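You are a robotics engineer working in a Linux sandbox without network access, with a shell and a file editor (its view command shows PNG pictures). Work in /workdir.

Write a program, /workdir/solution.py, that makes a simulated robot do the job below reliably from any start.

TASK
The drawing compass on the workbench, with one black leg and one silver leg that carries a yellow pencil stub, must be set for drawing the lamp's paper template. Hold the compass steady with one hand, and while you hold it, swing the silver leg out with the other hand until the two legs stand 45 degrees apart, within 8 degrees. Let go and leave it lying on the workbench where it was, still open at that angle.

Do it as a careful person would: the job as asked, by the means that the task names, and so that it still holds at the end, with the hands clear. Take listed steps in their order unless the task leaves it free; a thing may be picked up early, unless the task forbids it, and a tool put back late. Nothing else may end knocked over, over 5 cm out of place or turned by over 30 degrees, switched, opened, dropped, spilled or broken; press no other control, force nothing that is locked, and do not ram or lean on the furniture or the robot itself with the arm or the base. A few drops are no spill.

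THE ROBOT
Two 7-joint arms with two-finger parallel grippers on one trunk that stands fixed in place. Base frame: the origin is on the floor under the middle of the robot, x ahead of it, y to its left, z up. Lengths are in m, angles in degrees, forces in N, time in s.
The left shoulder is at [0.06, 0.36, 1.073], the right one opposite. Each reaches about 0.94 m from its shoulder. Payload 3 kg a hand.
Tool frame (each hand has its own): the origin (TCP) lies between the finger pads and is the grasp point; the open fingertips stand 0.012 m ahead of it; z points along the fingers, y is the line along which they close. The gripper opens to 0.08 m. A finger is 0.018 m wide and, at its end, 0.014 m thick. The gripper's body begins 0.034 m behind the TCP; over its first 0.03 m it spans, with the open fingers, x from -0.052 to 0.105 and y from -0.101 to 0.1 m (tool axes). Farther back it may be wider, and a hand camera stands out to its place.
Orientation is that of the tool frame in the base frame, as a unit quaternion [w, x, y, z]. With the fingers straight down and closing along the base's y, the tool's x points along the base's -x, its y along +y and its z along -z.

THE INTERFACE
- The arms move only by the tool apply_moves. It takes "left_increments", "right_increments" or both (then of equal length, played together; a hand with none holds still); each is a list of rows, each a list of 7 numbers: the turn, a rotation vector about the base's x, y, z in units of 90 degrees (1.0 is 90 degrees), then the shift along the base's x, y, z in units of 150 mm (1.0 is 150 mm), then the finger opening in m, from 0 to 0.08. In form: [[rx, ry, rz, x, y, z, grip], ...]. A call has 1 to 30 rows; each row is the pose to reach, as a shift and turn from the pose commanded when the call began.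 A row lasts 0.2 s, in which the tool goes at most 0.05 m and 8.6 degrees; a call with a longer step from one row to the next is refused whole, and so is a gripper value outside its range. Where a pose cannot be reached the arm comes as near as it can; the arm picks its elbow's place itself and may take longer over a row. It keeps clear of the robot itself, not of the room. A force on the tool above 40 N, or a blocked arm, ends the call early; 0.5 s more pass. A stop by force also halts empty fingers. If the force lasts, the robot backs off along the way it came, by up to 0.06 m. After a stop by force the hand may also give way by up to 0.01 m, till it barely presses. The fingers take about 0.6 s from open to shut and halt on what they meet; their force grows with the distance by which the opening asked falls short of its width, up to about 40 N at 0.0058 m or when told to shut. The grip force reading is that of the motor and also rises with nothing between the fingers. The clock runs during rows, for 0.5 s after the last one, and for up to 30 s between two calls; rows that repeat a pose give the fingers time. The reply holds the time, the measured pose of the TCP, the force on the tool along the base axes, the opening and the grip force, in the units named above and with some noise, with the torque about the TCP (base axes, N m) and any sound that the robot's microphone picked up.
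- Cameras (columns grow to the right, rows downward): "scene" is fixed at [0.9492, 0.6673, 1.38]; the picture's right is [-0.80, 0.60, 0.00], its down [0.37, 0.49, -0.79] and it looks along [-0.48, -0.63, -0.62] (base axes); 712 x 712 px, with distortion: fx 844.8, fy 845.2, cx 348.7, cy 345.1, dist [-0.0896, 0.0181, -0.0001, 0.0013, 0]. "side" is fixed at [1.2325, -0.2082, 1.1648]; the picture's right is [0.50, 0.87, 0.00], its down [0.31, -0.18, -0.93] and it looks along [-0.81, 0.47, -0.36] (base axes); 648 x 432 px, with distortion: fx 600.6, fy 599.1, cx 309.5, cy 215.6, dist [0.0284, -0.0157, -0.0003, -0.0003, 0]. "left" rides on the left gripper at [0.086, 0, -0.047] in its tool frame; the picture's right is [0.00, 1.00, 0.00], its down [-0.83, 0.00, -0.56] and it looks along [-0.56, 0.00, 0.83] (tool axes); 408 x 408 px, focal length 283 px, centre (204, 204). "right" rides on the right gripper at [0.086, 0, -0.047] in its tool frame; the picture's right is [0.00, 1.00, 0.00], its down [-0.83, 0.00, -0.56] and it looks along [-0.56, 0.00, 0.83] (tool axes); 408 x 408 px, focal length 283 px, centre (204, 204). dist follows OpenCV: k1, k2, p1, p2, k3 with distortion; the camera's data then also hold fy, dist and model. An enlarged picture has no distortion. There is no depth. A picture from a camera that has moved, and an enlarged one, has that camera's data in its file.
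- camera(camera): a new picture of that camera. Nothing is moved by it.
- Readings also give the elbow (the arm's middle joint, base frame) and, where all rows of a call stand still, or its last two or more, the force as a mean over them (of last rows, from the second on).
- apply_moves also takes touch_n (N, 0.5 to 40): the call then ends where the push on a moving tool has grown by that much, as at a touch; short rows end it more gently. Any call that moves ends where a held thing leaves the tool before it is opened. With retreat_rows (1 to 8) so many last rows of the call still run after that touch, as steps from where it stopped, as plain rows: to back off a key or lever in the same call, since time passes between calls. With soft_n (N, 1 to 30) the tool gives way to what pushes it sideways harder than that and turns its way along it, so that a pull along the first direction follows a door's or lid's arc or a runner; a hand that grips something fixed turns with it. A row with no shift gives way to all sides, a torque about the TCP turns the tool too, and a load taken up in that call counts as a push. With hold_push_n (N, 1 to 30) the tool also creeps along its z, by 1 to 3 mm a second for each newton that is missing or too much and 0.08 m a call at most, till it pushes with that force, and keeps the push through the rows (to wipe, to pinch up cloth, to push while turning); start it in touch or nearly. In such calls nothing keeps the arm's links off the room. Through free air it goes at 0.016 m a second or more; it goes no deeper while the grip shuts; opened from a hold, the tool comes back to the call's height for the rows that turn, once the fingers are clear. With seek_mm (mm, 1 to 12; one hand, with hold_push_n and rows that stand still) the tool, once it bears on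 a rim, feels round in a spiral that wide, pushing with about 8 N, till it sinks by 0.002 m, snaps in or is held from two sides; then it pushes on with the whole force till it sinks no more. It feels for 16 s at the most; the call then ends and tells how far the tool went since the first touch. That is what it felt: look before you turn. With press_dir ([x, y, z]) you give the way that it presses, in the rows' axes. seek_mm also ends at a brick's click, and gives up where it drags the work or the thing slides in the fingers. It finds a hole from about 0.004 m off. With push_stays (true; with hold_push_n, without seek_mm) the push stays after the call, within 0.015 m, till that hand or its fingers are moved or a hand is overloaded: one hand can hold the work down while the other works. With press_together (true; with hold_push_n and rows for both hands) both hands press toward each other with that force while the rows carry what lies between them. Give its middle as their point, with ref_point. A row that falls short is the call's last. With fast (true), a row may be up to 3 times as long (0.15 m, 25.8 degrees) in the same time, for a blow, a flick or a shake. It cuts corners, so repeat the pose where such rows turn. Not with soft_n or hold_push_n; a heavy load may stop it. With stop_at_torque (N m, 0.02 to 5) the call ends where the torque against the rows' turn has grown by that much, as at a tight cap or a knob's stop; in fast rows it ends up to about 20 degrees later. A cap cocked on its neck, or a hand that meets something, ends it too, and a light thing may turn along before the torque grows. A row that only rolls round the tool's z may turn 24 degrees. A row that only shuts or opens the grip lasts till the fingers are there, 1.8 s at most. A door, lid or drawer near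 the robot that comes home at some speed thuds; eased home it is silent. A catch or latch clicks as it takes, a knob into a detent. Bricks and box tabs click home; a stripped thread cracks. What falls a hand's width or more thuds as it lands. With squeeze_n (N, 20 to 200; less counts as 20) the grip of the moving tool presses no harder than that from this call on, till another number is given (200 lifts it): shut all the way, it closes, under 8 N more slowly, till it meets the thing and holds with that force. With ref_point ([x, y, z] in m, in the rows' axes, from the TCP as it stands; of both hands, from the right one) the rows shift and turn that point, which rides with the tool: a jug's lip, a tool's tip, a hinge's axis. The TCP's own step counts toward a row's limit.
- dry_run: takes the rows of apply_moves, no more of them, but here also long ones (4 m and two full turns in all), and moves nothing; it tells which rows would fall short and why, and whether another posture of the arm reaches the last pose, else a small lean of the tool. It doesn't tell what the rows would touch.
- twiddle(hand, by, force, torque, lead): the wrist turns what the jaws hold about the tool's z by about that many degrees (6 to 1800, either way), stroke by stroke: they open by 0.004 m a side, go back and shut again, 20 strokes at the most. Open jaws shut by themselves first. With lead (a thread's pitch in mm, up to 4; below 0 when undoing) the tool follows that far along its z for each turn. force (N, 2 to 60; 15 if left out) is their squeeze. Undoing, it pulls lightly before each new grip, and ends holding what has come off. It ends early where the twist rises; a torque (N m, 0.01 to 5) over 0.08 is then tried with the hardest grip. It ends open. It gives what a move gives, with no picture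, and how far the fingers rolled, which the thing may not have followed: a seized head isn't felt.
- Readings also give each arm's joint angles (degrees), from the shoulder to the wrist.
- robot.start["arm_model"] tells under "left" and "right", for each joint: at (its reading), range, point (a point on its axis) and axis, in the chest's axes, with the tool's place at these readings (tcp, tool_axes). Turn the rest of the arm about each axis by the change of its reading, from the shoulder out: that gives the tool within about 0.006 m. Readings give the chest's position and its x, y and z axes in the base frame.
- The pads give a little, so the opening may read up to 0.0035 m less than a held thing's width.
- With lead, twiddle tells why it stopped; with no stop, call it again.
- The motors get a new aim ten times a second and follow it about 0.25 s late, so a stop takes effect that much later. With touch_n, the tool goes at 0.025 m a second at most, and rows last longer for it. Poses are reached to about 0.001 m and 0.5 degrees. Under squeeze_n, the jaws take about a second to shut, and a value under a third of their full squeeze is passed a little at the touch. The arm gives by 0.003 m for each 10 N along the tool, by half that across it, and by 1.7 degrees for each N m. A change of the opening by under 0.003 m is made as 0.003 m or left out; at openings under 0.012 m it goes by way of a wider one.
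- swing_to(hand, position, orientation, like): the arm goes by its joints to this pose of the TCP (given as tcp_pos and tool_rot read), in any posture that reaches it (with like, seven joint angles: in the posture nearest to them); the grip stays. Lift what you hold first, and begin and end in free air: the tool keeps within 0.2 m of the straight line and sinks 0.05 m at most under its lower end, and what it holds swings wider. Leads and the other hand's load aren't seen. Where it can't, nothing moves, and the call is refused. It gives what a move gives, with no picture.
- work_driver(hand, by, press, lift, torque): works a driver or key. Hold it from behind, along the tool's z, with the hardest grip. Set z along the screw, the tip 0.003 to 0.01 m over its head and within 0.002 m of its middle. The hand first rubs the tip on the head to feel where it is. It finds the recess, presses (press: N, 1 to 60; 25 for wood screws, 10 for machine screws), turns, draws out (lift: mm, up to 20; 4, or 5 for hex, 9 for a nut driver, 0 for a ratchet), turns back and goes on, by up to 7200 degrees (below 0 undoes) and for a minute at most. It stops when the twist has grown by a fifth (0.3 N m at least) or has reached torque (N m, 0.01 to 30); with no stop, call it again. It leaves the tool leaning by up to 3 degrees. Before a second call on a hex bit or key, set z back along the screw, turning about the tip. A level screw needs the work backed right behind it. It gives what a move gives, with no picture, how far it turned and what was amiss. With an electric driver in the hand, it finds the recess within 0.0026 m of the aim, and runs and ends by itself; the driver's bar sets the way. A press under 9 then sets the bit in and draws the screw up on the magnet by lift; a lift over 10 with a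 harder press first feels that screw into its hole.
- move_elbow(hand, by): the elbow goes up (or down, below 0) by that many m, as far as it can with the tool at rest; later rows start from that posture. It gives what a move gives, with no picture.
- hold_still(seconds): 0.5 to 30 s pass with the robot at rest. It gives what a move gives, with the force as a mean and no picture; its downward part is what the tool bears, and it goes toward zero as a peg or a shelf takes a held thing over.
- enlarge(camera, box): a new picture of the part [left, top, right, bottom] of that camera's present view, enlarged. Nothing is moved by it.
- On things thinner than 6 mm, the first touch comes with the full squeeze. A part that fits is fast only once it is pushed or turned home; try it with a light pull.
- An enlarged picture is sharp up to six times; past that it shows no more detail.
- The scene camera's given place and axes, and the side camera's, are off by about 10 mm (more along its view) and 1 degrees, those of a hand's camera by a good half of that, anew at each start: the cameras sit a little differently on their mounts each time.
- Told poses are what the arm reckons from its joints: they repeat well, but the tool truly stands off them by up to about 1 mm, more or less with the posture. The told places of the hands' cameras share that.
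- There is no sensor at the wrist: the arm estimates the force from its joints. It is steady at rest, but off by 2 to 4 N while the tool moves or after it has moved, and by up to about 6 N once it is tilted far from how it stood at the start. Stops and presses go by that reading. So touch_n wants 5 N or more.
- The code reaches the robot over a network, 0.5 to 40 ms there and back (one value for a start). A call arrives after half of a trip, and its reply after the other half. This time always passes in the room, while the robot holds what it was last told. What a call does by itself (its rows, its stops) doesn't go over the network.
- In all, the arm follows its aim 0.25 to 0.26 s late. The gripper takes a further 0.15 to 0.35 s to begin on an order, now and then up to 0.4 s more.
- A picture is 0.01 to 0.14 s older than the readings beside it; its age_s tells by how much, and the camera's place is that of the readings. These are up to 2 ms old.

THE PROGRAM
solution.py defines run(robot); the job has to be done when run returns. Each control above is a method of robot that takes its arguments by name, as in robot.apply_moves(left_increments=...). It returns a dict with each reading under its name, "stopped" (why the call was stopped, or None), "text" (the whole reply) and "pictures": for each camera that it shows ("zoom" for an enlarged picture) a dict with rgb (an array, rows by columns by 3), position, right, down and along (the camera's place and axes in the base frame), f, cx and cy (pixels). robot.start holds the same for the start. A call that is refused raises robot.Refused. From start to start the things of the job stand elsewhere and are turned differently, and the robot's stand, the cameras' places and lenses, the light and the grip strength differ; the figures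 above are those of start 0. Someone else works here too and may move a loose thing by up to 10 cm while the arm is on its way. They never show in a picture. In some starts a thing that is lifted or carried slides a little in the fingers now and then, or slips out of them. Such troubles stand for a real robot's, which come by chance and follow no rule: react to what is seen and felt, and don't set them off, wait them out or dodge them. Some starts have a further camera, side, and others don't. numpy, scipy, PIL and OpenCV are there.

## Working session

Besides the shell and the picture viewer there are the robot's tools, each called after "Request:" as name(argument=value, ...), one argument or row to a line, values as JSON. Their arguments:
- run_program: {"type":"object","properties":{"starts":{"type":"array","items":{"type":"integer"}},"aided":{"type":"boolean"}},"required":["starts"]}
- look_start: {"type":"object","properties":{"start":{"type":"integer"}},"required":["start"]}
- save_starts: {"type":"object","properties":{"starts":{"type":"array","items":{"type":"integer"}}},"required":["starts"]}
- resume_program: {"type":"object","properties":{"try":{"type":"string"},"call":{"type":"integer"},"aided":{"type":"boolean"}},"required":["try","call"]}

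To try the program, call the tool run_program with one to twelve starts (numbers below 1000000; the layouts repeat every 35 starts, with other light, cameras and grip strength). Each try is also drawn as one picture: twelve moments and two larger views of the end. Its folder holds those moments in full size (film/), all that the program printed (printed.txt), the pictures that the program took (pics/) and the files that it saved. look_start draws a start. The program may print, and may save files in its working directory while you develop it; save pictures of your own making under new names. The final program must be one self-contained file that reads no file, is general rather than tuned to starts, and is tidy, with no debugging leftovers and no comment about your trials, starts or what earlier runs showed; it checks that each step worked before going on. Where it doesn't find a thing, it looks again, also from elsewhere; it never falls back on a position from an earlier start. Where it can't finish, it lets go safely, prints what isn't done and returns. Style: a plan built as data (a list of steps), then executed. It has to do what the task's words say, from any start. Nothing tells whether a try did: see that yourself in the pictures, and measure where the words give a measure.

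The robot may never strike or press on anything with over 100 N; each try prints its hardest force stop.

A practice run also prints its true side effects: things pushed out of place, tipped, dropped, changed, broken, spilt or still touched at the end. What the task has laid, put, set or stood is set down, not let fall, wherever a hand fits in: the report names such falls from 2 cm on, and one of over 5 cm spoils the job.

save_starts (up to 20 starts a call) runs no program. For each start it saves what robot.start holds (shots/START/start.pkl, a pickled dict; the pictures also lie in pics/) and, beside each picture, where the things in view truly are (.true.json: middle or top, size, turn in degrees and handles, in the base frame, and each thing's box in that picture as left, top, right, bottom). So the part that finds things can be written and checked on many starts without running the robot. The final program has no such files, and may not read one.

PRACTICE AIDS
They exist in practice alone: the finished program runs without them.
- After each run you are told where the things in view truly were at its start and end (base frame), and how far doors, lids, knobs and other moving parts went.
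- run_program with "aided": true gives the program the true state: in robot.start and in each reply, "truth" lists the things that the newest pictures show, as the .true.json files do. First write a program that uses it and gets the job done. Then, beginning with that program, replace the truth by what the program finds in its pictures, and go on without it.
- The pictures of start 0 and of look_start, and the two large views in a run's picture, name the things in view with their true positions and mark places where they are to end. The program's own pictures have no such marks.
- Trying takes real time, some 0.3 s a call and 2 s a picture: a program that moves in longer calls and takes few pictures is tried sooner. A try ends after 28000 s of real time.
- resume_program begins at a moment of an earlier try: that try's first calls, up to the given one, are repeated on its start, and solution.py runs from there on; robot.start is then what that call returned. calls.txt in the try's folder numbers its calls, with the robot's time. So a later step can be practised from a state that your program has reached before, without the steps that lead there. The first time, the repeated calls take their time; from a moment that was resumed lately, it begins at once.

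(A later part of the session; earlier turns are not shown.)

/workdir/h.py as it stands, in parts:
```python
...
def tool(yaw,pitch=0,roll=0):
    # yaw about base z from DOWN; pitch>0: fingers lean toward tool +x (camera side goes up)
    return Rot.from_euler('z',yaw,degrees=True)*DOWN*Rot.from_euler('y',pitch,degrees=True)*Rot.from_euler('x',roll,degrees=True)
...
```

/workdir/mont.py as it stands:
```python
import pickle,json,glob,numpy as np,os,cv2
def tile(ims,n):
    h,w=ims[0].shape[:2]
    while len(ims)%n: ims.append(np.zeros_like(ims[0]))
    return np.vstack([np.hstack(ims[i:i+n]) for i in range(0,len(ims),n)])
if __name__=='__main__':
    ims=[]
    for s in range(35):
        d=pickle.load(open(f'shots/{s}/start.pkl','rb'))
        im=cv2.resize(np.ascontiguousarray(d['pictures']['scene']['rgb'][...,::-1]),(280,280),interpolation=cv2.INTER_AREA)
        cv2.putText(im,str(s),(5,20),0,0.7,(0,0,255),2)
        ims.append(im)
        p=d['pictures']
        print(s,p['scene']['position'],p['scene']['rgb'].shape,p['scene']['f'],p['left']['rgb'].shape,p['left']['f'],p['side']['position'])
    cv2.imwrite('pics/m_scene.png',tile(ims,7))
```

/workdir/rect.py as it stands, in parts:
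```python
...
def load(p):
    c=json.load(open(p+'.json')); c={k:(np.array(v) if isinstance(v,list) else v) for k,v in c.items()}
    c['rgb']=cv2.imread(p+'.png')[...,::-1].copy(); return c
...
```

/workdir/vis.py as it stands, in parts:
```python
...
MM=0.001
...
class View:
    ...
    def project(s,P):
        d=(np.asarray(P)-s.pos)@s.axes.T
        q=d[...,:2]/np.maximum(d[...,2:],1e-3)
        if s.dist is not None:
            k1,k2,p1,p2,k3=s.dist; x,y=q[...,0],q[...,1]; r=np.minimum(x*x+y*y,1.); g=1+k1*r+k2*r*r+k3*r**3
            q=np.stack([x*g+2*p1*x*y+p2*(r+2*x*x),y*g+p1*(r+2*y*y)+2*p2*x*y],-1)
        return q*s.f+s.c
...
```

View /workdir/pics/z.png

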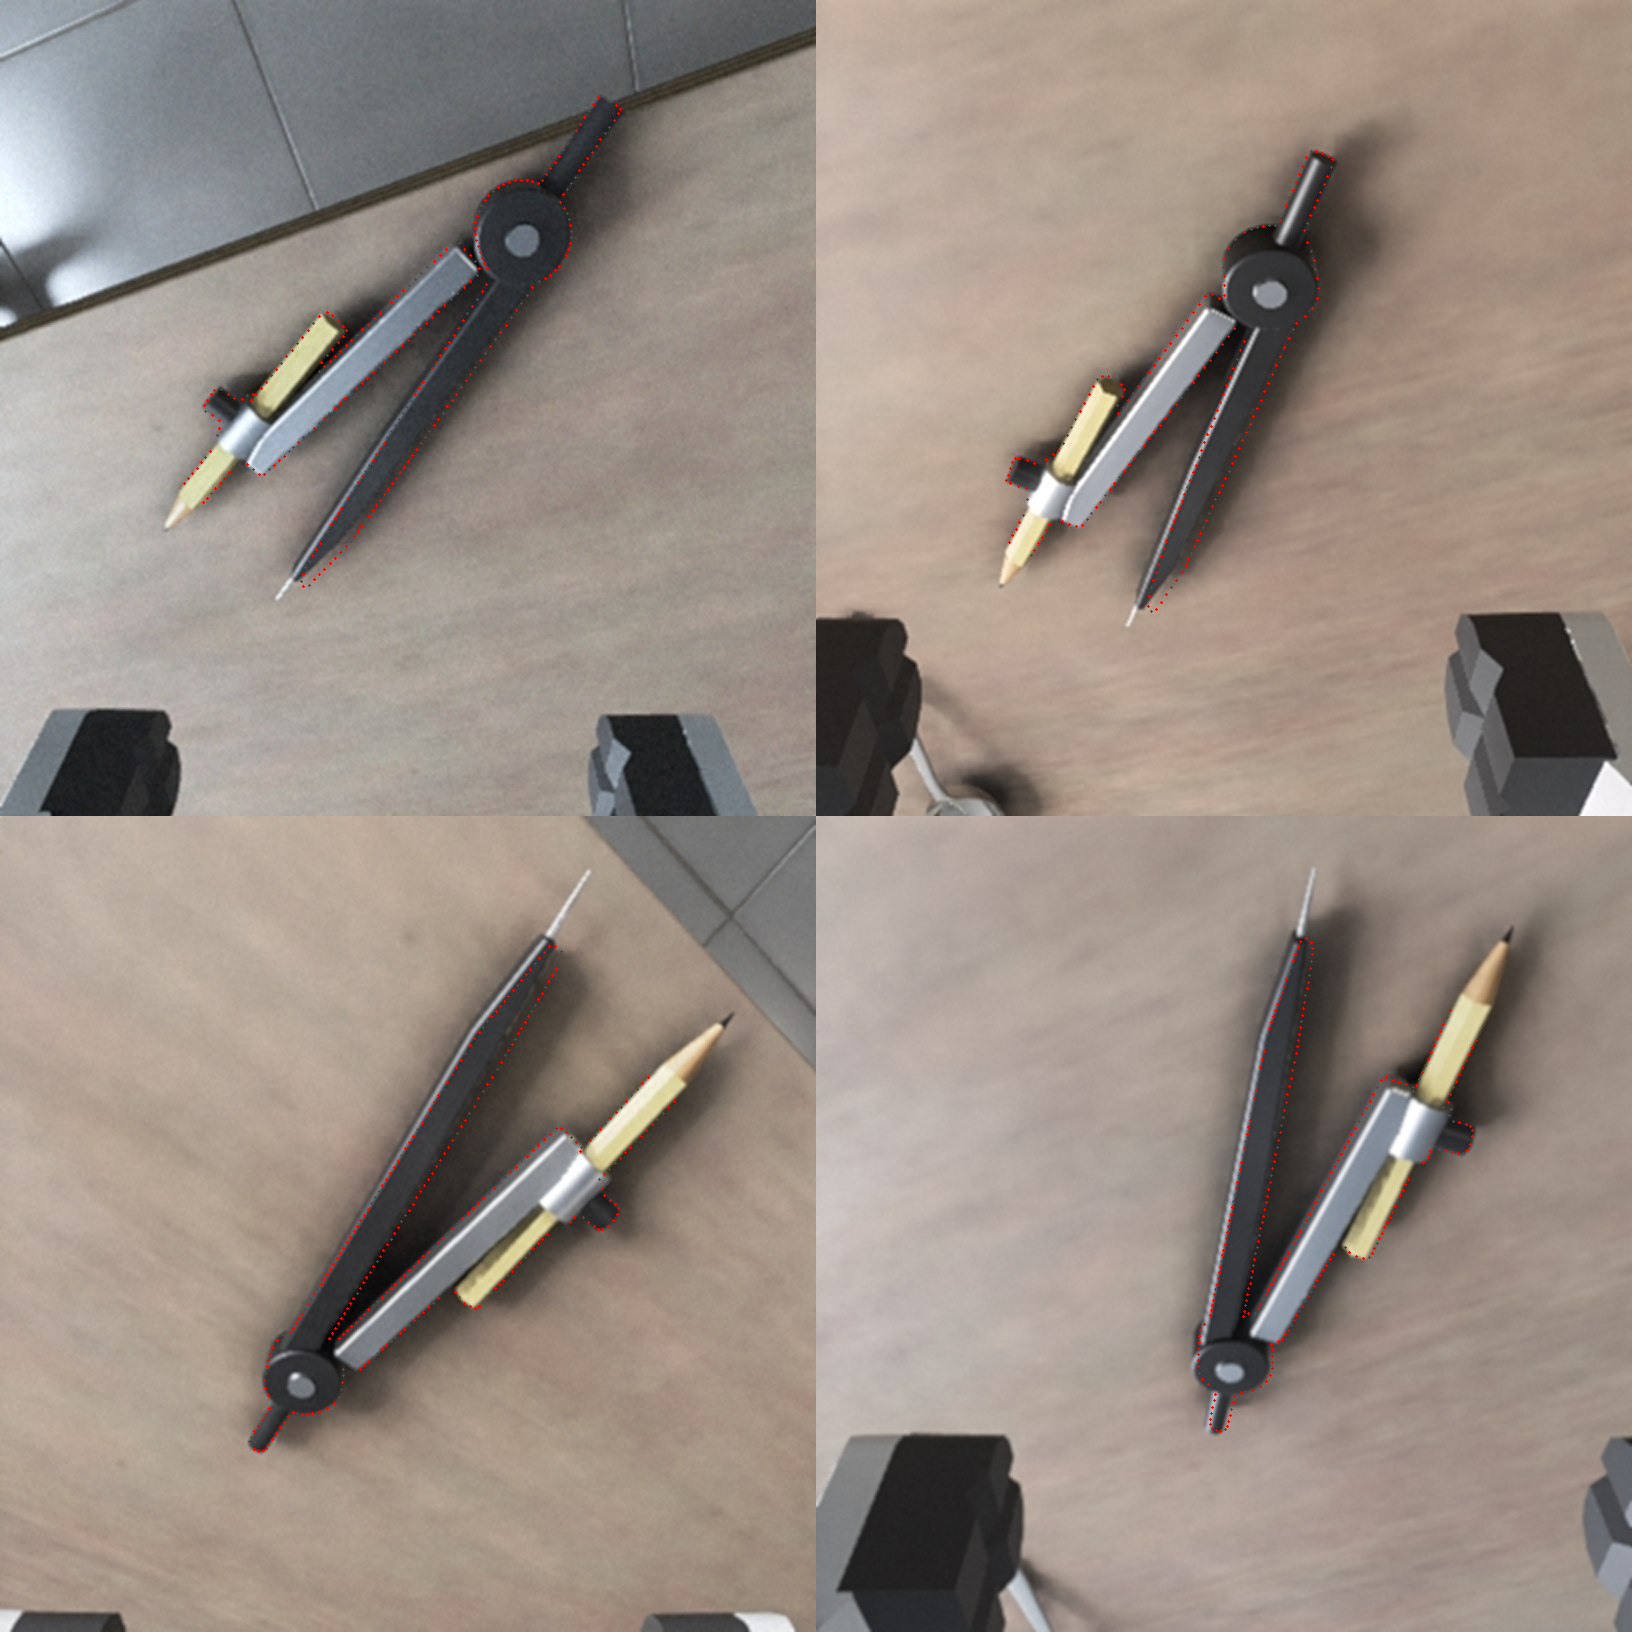

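```bash
cd /workdir; cat > t4.py <<'E'
import json,itertools
from vis import *
from rect import load
from h import tool
BOX=[(-9,9,26,-20,12),(-11,11,39,-38,-20),(-24,24,103,-62,-34),(-32,32,105,-100,-62),(-53,-20,19,-84,-34),(74,108,15,-76,-40),(25,80,10,-108,-55),(-34,34,96,-152,-100),(-46,46,46,-295,-100)]
ims=[]
for f,p,R in (('runs/004_start0/pics/017_zoom',[0.7,0.2,0.85],tool(60)),('runs/004_start0/pics/010_zoom',[0.7,0.2,0.85],tool(-60)),('runs/004_start0/pics/009_zoom',[0.7,0.2,0.85],tool(-60)),('runs/005_start29/pics/016_zoom',[0.7354,-0.0652,0.7955],tool(77,-18))):
    c=load(f); v=View(c); im=cv2.resize(c['rgb'][...,::-1],None,fx=1.5,fy=1.5)
    for x0,x1,y,z0,z1 in BOX:
        V=np.array(list(itertools.product((x0,x1),(-y,y),(z0,z1))))*MM
        uv=(v.project(R.apply(V)+p)*1.5).astype(int)
        for i in range(8):
            for b in (1,2,4):
                if not i&b: cv2.line(im,tuple(map(int,uv[i])),tuple(map(int,uv[i|b])),(0,0,255),1)
    o=np.zeros((800,972,3),np.uint8); o[:im.shape[0],:im.shape[1]]=im[:800,:972]; ims.append(o)
from mont import tile
cv2.imwrite('pics/z.png',tile(ims,2))
E
python3 t4.py
```

```text
(no output)
```

View /workdir/pics/z.png

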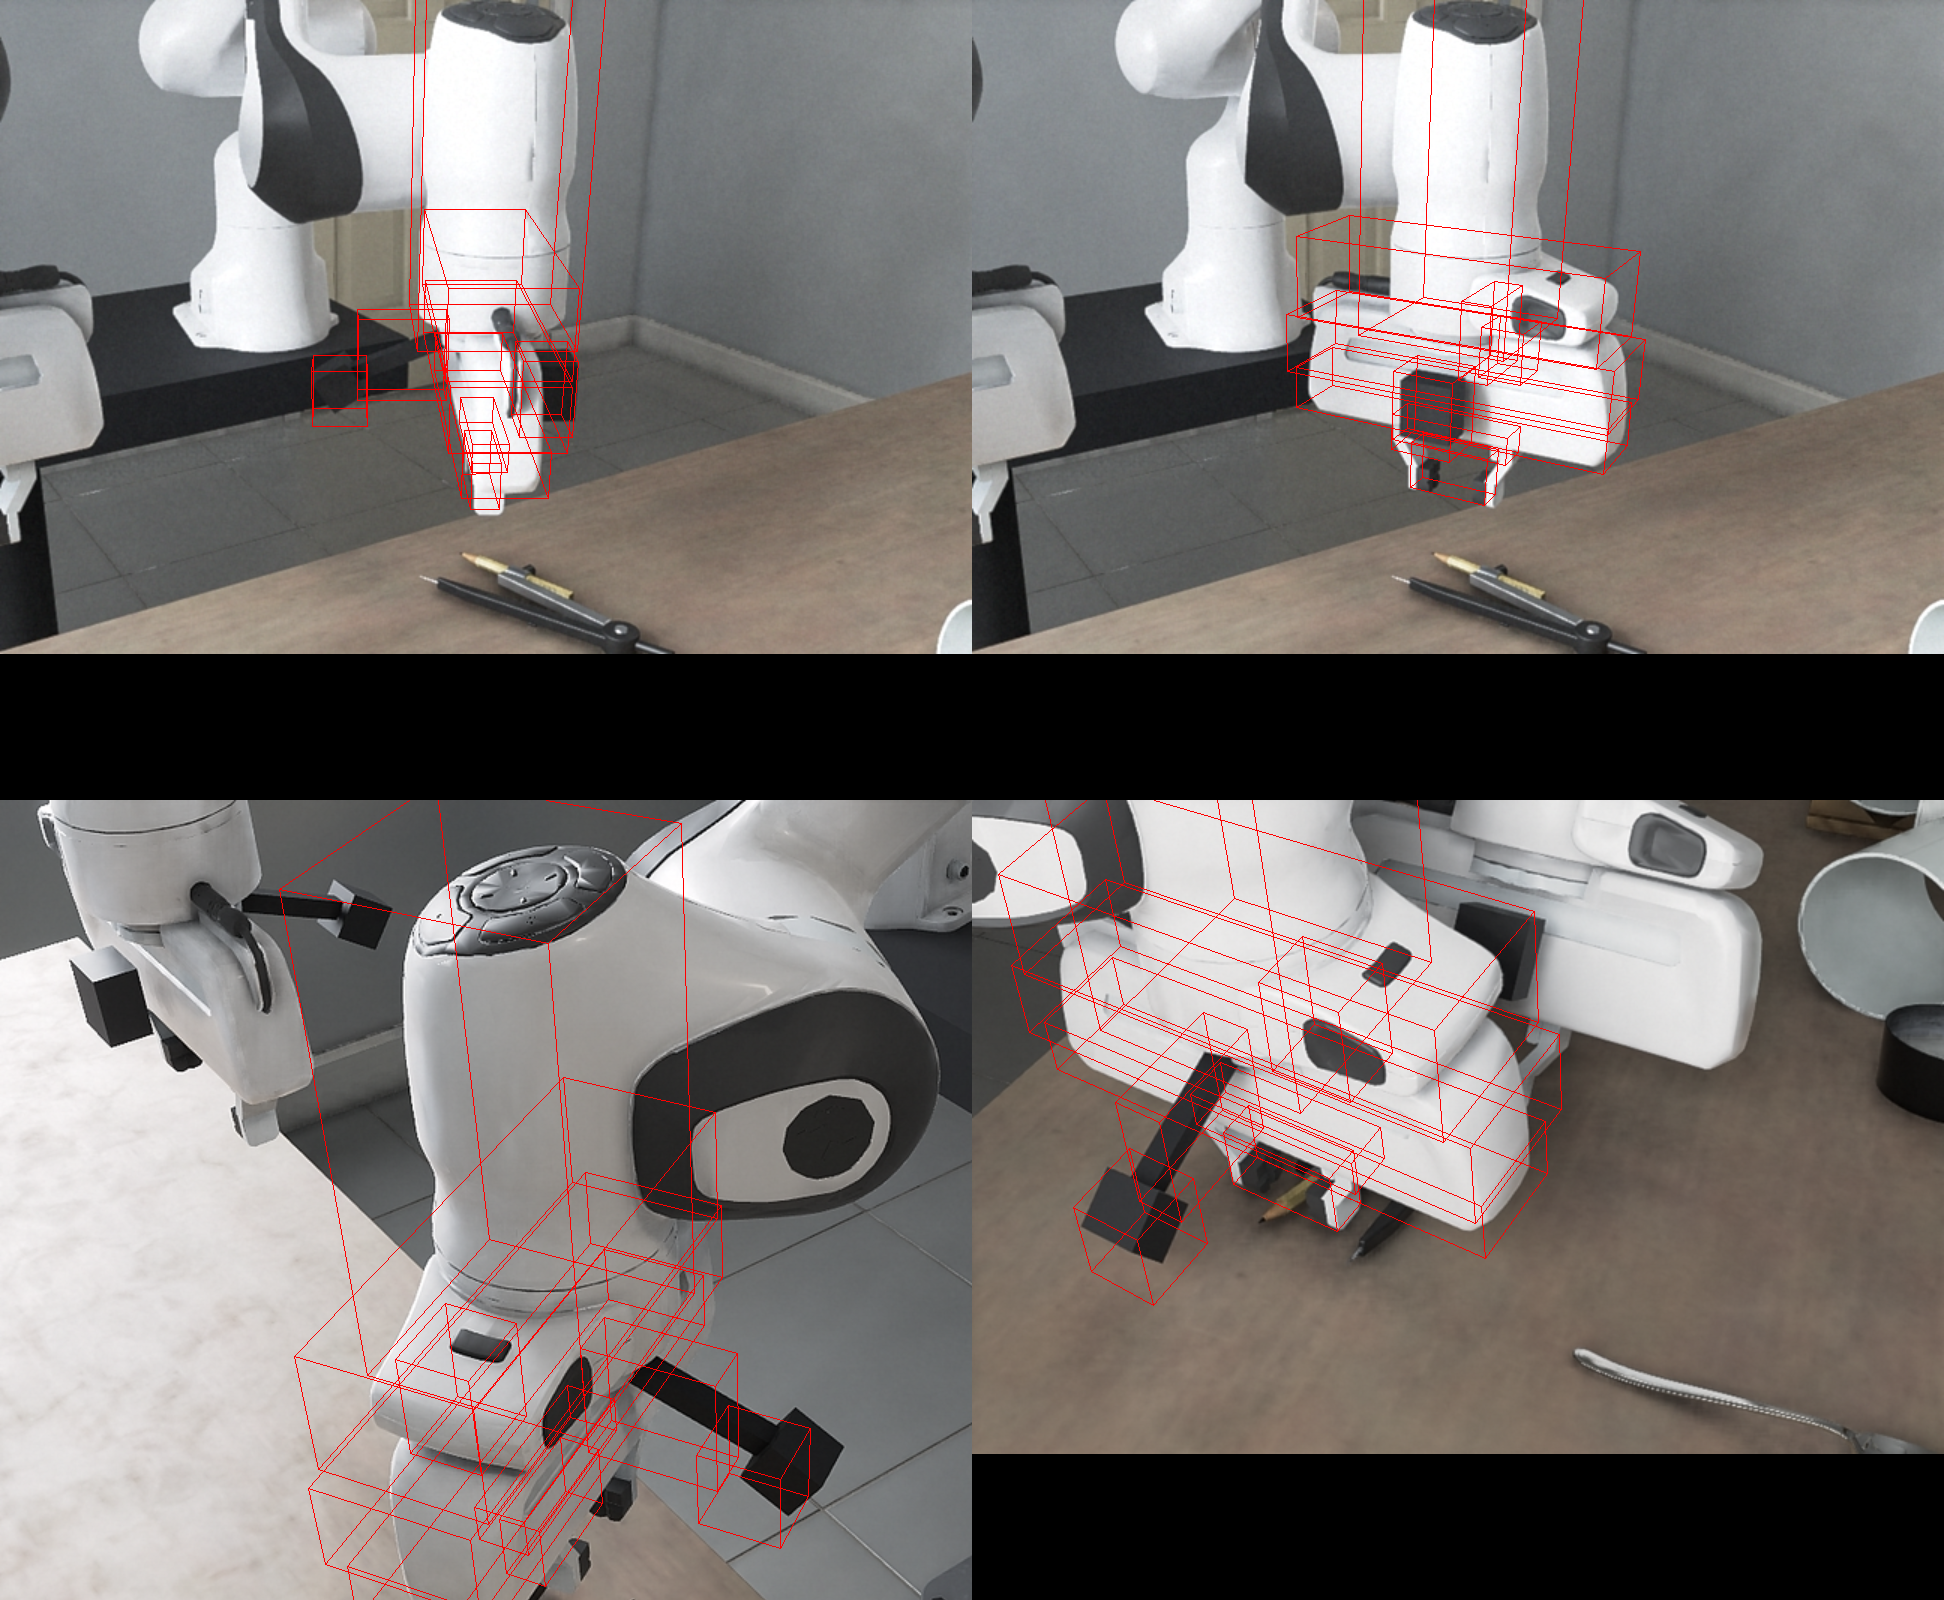

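```bash
cd /workdir && ls && cat h.py && cat vis.py
```

```text
body.py
bundle.py
h.py
mont.py
pics
rect.py
runs
shots
solution.py
start0
summ.py
t1.py
t2.py
t3.py
t4.py
tl.py
vis.py
import numpy as np, pickle, time
from scipy.spatial.transform import Rotation as Rot
DOWN=Rot.from_quat([0,1,0,0])
def q2r(q): return Rot.from_quat([q[1],q[2],q[3],q[0]])
def tool(yaw,pitch=0,roll=0):
    # yaw about base z from DOWN; pitch>0: fingers lean toward tool +x (camera side goes up)
    return Rot.from_euler('z',yaw,degrees=True)*DOWN*Rot.from_euler('y',pitch,degrees=True)*Rot.from_euler('x',roll,degrees=True)
class H:
    def __init__(s,robot):
        s.r=robot; s.last=robot.start
        s.pose={h:(np.array(robot.start[h+'_tcp_pos']),q2r(robot.start[h+'_tool_rot'])) for h in ('left','right')}
        s.grip={h:0.08 for h in ('left','right')}
    def row(s,h,p,R,g):
        p0,R0=s.pose[h]
        return [*map(float,(R*R0.inv()).as_rotvec()/(np.pi/2)),*map(float,(p-p0)/0.15),float(g)]
    def go(s,step=0.04,ang=7,extra=0,kw={},**goals):
        n=1
        for h,(p,R,g) in goals.items():
            p0,R0=s.pose[h]
            n=max(n,int(np.ceil(max(np.linalg.norm(p-p0)/step,np.degrees((R*R0.inv()).magnitude())/ang))))
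        paths={}
        for h,(p,R,g) in goals.items():
            p0,R0=s.pose[h]; w=(R*R0.inv()).as_rotvec()
            paths[h]=[(p0+(np.array(p)-p0)*k/n,Rot.from_rotvec(w*k/n)*R0,g) for k in range(1,n+1)]
            paths[h]+=[paths[h][-1]]*extra
        return s.play(paths,**kw)
    def play(s,paths,**kw):
        n=len(next(iter(paths.values())))
        for i in range(0,n,30):
            a={h+'_increments':[s.row(h,*x) for x in P[i:i+30]] for h,P in paths.items()}
            r=s.last=s.r.apply_moves(**a,**kw)
            for h,P in paths.items():
                x=P[i:i+30][-1]; s.pose[h]=(np.array(x[0]),x[1]); s.grip[h]=x[2]
                err=np.linalg.norm(np.array(r[h+'_tcp_pos'])-x[0])
                if r['stopped'] or err>0.004:
                    print('!!',h,'err',err,r['stopped'])
                    s.pose[h]=(np.array(r[h+'_tcp_pos']),q2r(r[h+'_tool_rot']))
            if r['stopped']: break
        return r
    def zoom(s,cam,P,half):
        p=s.r.start['pictures'][cam]
        d=np.array(P)-p['position']
        u=p['cx']+p['f']*d@p['right']/(d@p['along']); v=p['cy']+p['f']*d@p['down']/(d@p['along'])
        h=p['f']*half/(d@p['along']); Hh,W=p['rgb'].shape[:2]
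        return s.r.enlarge(camera=cam,box=[int(max(0,u-h*W/Hh)),int(max(0,v-h)),int(min(W,u+h*W/Hh)),int(min(Hh,v+h))])
import numpy as np, cv2
from collections import namedtuple
from scipy.ndimage import map_coordinates
MM=0.001
UP=np.array([0.,0.,1.])
Compass=namedtuple('Compass','x y z yaw angle')
def turn(deg):
    c,s=np.cos(np.radians(deg)),np.sin(np.radians(deg))
    return np.array([[c,-s,0],[s,c,0],[0,0,1.]])
def place(c,pts,moving):
    pts=np.asarray(pts,float)
    m=np.asarray(moving)[...,None]
    return np.where(m,pts@turn(c.yaw-c.angle).T,pts@turn(c.yaw).T)+[c.x,c.y,c.z]
def rod(a,b,r,r2=None,n=12,ph=0):
    a,b=np.array(a,float),np.array(b,float); d=(b-a)/np.linalg.norm(b-a)
    u=np.cross(d,UP) if abs(d[2])<.9 else np.array([1.,0,0]); v=np.cross(d,u)
    t=np.arange(n)*2*np.pi/n+ph; ring=np.outer(np.cos(t),u)+np.outer(np.sin(t),v)
    return np.vstack([a+r*ring,b+(r if r2 is None else r2)*ring])*MM
def slab(poly,z0,z1):
    return np.array([[x,y,z] for x,y in poly for z in (z0,z1)])*MM
DIM={'hr': 10.6, 'hh': 11.6, 'sl': -31.6, 'sr': 2.9, 'b0': 0.5, 'b1': 8.8, 'b2': 2.7, 'b3': 8.8, 'b4': 3.9, 'b5': 5.8, 'bx': 98.6, 'be': 120.6, 'z0': 2.7, 'z1': 9.9, 's0': 12.5, 's1': 93.8, 'si': -1, 'so': -9.0, 'si2': -1.2, 'so2': -9.8, 'p0': 47.7, 'p1': 115.2, 'pa': -16.4, 'pb': -10.4, 'pr': 3.9, 'c0': 79.4, 'c1': 93.3, 'cr': 5.8, 'kl': 12.8, 'kr': 3.6, 'kx': 85.8}
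def parts(D=DIM):
    globals().update({'_'+k:v for k,v in D.items()})
    pl=lambda x:(x,_pa+(_pb-_pa)*(x-46)/70,6)
    d=np.array(pl(116))-pl(46); d/=np.linalg.norm(d); o=np.array([d[1],-d[0],0])
    return [('dark',False,rod((0,0,0),(0,0,_hh),_hr,n=24)),
     ('dark',False,rod((_sl,0,6),(-8,0,6),_sr)),
     ('dark',False,slab([(5,_b0),(5,_b1),(_bx,_b3),(_bx,_b2),(_be,_b4),(_be,_b5)],_z0,_z1)),
     ('silver',True,slab([(_s0,_si),(_s0,_so),(_s1,_so2),(_s1,_si2)],_z0,_z1)),
     ('yellow',True,rod(pl(_p0),pl(_p1),_pr)),
     ('hidden',True,rod(pl(_p1),pl(_p1+14),_pr,0.3)),
     ('silver',True,rod(pl(_c0),pl(_c1),_cr)),
     ('dark',True,rod(pl(_kx),pl(_kx)+o*_kl,_kr))]
PARTS=parts()
class View:
    def __init__(s,pic):
        s.pos=np.array(pic['position'],float)
        s.axes=np.array([pic['right'],pic['down'],pic['along']],float)
        s.f=np.array([pic['f'],pic.get('fy',pic['f'])]); s.c=np.array([pic['cx'],pic['cy']])-0.5
        s.dist=pic.get('dist')
        rgb=cv2.GaussianBlur(np.asarray(pic['rgb'],np.float32),(0,0),0.8)
        r,g,b=np.moveaxis(rgb,-1,0); t=r+g+b+45
        s.light,s.red,s.yellow=np.log(t),(r-b)/t,(2*g-r-b)/t
        s.size=np.array(t.shape[::-1])
    def project(s,P):
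        d=(np.asarray(P)-s.pos)@s.axes.T
        q=d[...,:2]/np.maximum(d[...,2:],1e-3)
        if s.dist is not None:
            k1,k2,p1,p2,k3=s.dist; x,y=q[...,0],q[...,1]; r=np.minimum(x*x+y*y,1.); g=1+k1*r+k2*r*r+k3*r**3
            q=np.stack([x*g+2*p1*x*y+p2*(r+2*x*x),y*g+p1*(r+2*y*y)+2*p2*x*y],-1)
        return q*s.f+s.c
    def inside(s,uv,rim=2): return np.all((uv>=rim)&(uv<s.size-1-rim),-1)
    def scale(s,P): return s.f[0]/np.linalg.norm(np.asarray(P)-s.pos,axis=-1)
    def plan(s,image,centre,half,cell):
        a=np.arange(-half,half+cell/2,cell); X,Y=np.meshgrid(a,a)
        uv=s.project(np.stack([X,Y,0*X],-1)+centre).astype(np.float32)
        return cv2.remap(image,uv[...,0],uv[...,1],cv2.INTER_LINEAR,borderMode=cv2.BORDER_REPLICATE),s.inside(uv)
def sample(image,uv): return map_coordinates(image,[uv[...,1],uv[...,0]],order=1,mode='nearest')

CELL=0.0025
def stencils():
    out={}
    for name,keep in (('body',lambda k,m:not m),('pencil',lambda k,m:k=='yellow')):
        L=[]
        for a in range(0,360,4):
            im=np.zeros((4*125,4*125),np.uint8)
            for k,m,v in PARTS:
                if keep(k,m):
                    q=(v@turn(a).T)[:,:2]/CELL*4+249.5
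                    cv2.fillConvexPoly(im,cv2.convexHull(np.round(q).astype(np.int32)),255)
            t=cv2.resize(im,(125,125),interpolation=cv2.INTER_AREA).astype(np.float32)
            ring=cv2.dilate(t,np.ones((9,9)))-cv2.dilate(t,np.ones((5,5)))
            L.append(t/t.sum()-0.7*ring/ring.sum())
        out[name]=L
    return out
STENCILS=stencils()
def contrast(image,lo,span):
    q=np.clip((image-lo)/span*255,0,255).astype(np.uint8)
    return (q.astype(np.float32)-cv2.medianBlur(q,27))*span/255
def search(view,centre,half):
    mid=np.array(centre)+6*MM*UP
    light,seen=view.plan(view.light,mid,half,CELL)
    yellow,_=view.plan(view.yellow,mid,half,CELL)
    dark=np.clip(-contrast(light,3.5,3.5)/0.6,0,1)*seen
    yellow=np.clip(contrast(yellow,-0.2,0.5)/0.06,0,1)*seen
    f=lambda im,k:np.maximum(cv2.filter2D(im,-1,k,borderType=cv2.BORDER_CONSTANT),0)
    body=np.array([f(dark,k) for k in STENCILS['body']])
    pen=np.array([f(yellow,k) for k in STENCILS['pencil']])
    best=pen.copy()
    for k in range(1,20): np.maximum(best,np.roll(pen,k,0),out=best)
    score=body*best
    a,i,j=np.unravel_index(score.argmax(),score.shape)
    k=np.argmax([pen[a-k,i,j] for k in range(20)])
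    return score[a,i,j],Compass(mid[0]-half+j*CELL,mid[1]-half+i*CELL,centre[2],4.*a,4.*k)
def outline(view,c,PARTS=None):
    PARTS=PARTS or globals()['PARTS']
    hulls=[]
    for k,m,v in PARTS:
        uv=view.project(place(c,v,m)).astype(np.float32)
        idx=cv2.convexHull(uv,returnPoints=False)[:,0]
        hulls.append((v[idx],uv[idx]))
    rows=[]
    px=view.scale(c[:3])*MM
    for n,((k,m,_),(v,uv)) in enumerate(zip(PARTS,hulls)):
        if k=='hidden': continue
        mid=uv.mean(0)
        for i in range(len(v)):
            e=uv[i]-uv[i-1]; L=np.linalg.norm(e); cnt=int(L/px/2+0.6)
            if not cnt: continue
            nrm=np.array([e[1],-e[0]])/L; nrm*=np.sign(nrm@(uv[i]-mid))
            for t in (np.arange(cnt)+.5)/cnt:
                q=uv[i-1]+t*e+nrm*px*0.7
                if all(j==n or cv2.pointPolygonTest(h[1],(float(q[0]),float(q[1])),True)<-0.6*px for j,h in enumerate(hulls)):
                    rows.append((v[i-1]+t*(v[i]-v[i-1]),m,nrm,k,n))
    return [np.array(x) for x in zip(*rows)]
def edges(profile,steps):
    """strongest rise along each profile: (offset, strength)"""
    g=profile[:,4:]-profile[:,:-4]; t=steps[2:-2]
    k=np.argmax(g*np.exp(-0.5*(t/t[-1])**2),1).clip(1,len(t)-2); i=np.arange(len(k))
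    a,b,c=g[i,k-1],g[i,k],g[i,k+1]
    return t[k]+np.clip(0.5*(a-c)/np.minimum(a-2*b+c,-1e-9),-1,1)*(t[1]-t[0]),b
def measure(view,c,reach,PARTS=None):
    pts,mov,nrm,kind,part=outline(view,c,PARTS)
    P=place(c,pts,mov); uv=view.project(P); px=view.scale(P)*MM
    d=max(0.35,0.6/px.mean()); n=int(reach/d)+3
    steps=np.arange(-n,n+1)*d
    q=uv[:,None]+steps[None,:,None]*(nrm*px[:,None])[:,None]
    L,R,Y=(sample(im,q) for im in (view.light,view.red,view.yellow))
    k=kind[:,None]
    prof=np.where(k=='dark',L/0.15+R/0.06,np.where(k=='yellow',-Y/0.02,R/0.02))
    off,strength=edges(prof,steps)
    seen=view.inside(uv)
    return pts,mov,nrm,kind,part,px,off,np.clip(strength,0,1)*seen,seen
def fit(view,c,z_sigma=0.05,reaches=(7,5,3.5,2.5,1.5,1.2)):
    z0=c.z; unit=np.array([MM,MM,MM,0.5,0.5])
    for reach in reaches:
        pts,mov,nrm,kind,part,px,off,w,seen=measure(view,c,reach)
        f=lambda c:(view.project(place(c,pts,mov))*nrm).sum(1)/px
        J=np.stack([f(Compass(*(np.array(c)+e)))-f(c) for e in np.diag(unit)],1)
        step=np.zeros(5); prior=np.diag([1e-3,1e-3,(MM/z_sigma)**2,1e-3,1e-3])
        for _ in range(6):
            ww=w*np.where(kind=='silver',.4,1)/(1+((off-J@step)/(0.3*reach))**2)
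            step=np.linalg.solve(J.T@(J*ww[:,None])+prior,J.T@(ww*off)+prior@[0,0,(z0-c.z)/MM,0,0])
        c=Compass(*(np.array(c)+step*unit))
    pts,mov,nrm,kind,part,px,off,w,seen=measure(view,c,2.5)
    hit=(np.abs(off)<1)&(w>0.6)
    return c,(hit[~mov].mean(),hit[kind=='yellow'].mean(),seen.mean())
def draw(pic,view,c,PARTS=None,k=2):
    im=cv2.resize(np.ascontiguousarray(pic['rgb'][...,::-1]),None,fx=k,fy=k,interpolation=cv2.INTER_CUBIC)
    pts,mov,nrm,kind,part=outline(view,c,PARTS)
    for u in view.project(place(c,pts,mov)): cv2.circle(im,tuple(int(round(x)) for x in (u+.5)*k-.5),1,(0,0,255),-1)
    return im

from scipy.spatial.transform import Rotation as Rot
def q2m(q): return Rot.from_quat([*q[1:],q[0]]).as_matrix()
def fit_best(view,c,z_sigma=0.05):
    L=[fit(view,c._replace(yaw=c.yaw+e,angle=c.angle+e),z_sigma) for e in (0,-4,4,-8,8,13)]
    return max(L,key=lambda x:x[1][0]+x[1][1])

import copy
PAD=np.array([(8.4,y,11.6,0,-1) for y in (2,3.5,5,6.5,8)]+[(-9,y,-3.8,0,1) for y in (2,3.5,5)]
   +[(x,y,12,-1,0) for x,y in ((6,.4),(4.5,.4),(3,.3),(-3,.2),(-4.5,.2),(-6,0))]+[(-9,y,z,-1,0) for y,z in ((-.3,9.5),(-.3,8),(-.2,0),(-.1,-2))])
def pad_points(width):
    half=PAD[:,:3]*MM+[0,width/2,0]
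    return np.vstack([half,half*[1,-1,1]]),np.vstack([PAD[:,3:],PAD[:,3:]*[-1,1]])
def remount(view,p,R,m):
    v=copy.copy(view); Q=Rot.from_rotvec(view.axes[2]*np.radians(m[3])).as_matrix()
    v.pos=view.pos+R@m[:3]*MM; v.axes=view.axes@Q.T
    return v
class Mount:
    def __init__(s):
        a=np.arange(-18,18.1,1.)
        s.grid=np.stack(np.meshgrid(a,a,a),-1).reshape(-1,3); s.votes=np.zeros(len(s.grid)); s.shots=[]
    def add(s,view,p,R,width):
        P,N=pad_points(width); P=P@R.T+p
        px=view.scale(P.mean(0))*MM
        uv=view.project(P-(s.grid@R.T*MM)[:,None])
        rise=sample(view.light,uv+N*px)-sample(view.light,uv-N*px)
        s.votes+=(np.clip(rise,-.3,.3)*view.inside(uv)).mean(1)
        s.shots.append((view,p,R,P,N,px))
        m=np.array([*s.grid[s.votes.argmax()],0])
        for reach in (1.6,1.2,0.8):
            rows=[]
            for view,p,R,P,N,px in s.shots:
                uv=remount(view,p,R,m).project(P); steps=np.arange(-reach-0.4,reach+0.41,0.2)
                off,w=edges(np.exp(sample(view.light,uv[:,None]+steps[None,:,None]*N[:,None]*px)/2),steps)
                J=np.stack([((remount(view,p,R,m+e).project(P)-uv)*N).sum(1)/px for e in np.eye(4)],1)
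                rows.append((J,off,np.clip(w/1.5,0,1)*view.inside(uv,4)))
            J,off,w=(np.concatenate(x) for x in zip(*rows))
            step=np.zeros(4)
            for _ in range(5):
                ww=w/(1+((off-J@step)/(0.3*reach))**2)
                step=np.linalg.solve(J.T@(J*ww[:,None])+np.diag([1e-3]*3+[.1]),J.T@(ww*off))
            m=m+step
        s.m=m; s.res=np.where(w>.5,off-J@step,np.nan); s.q=np.mean(np.abs(s.res)<.4)
```

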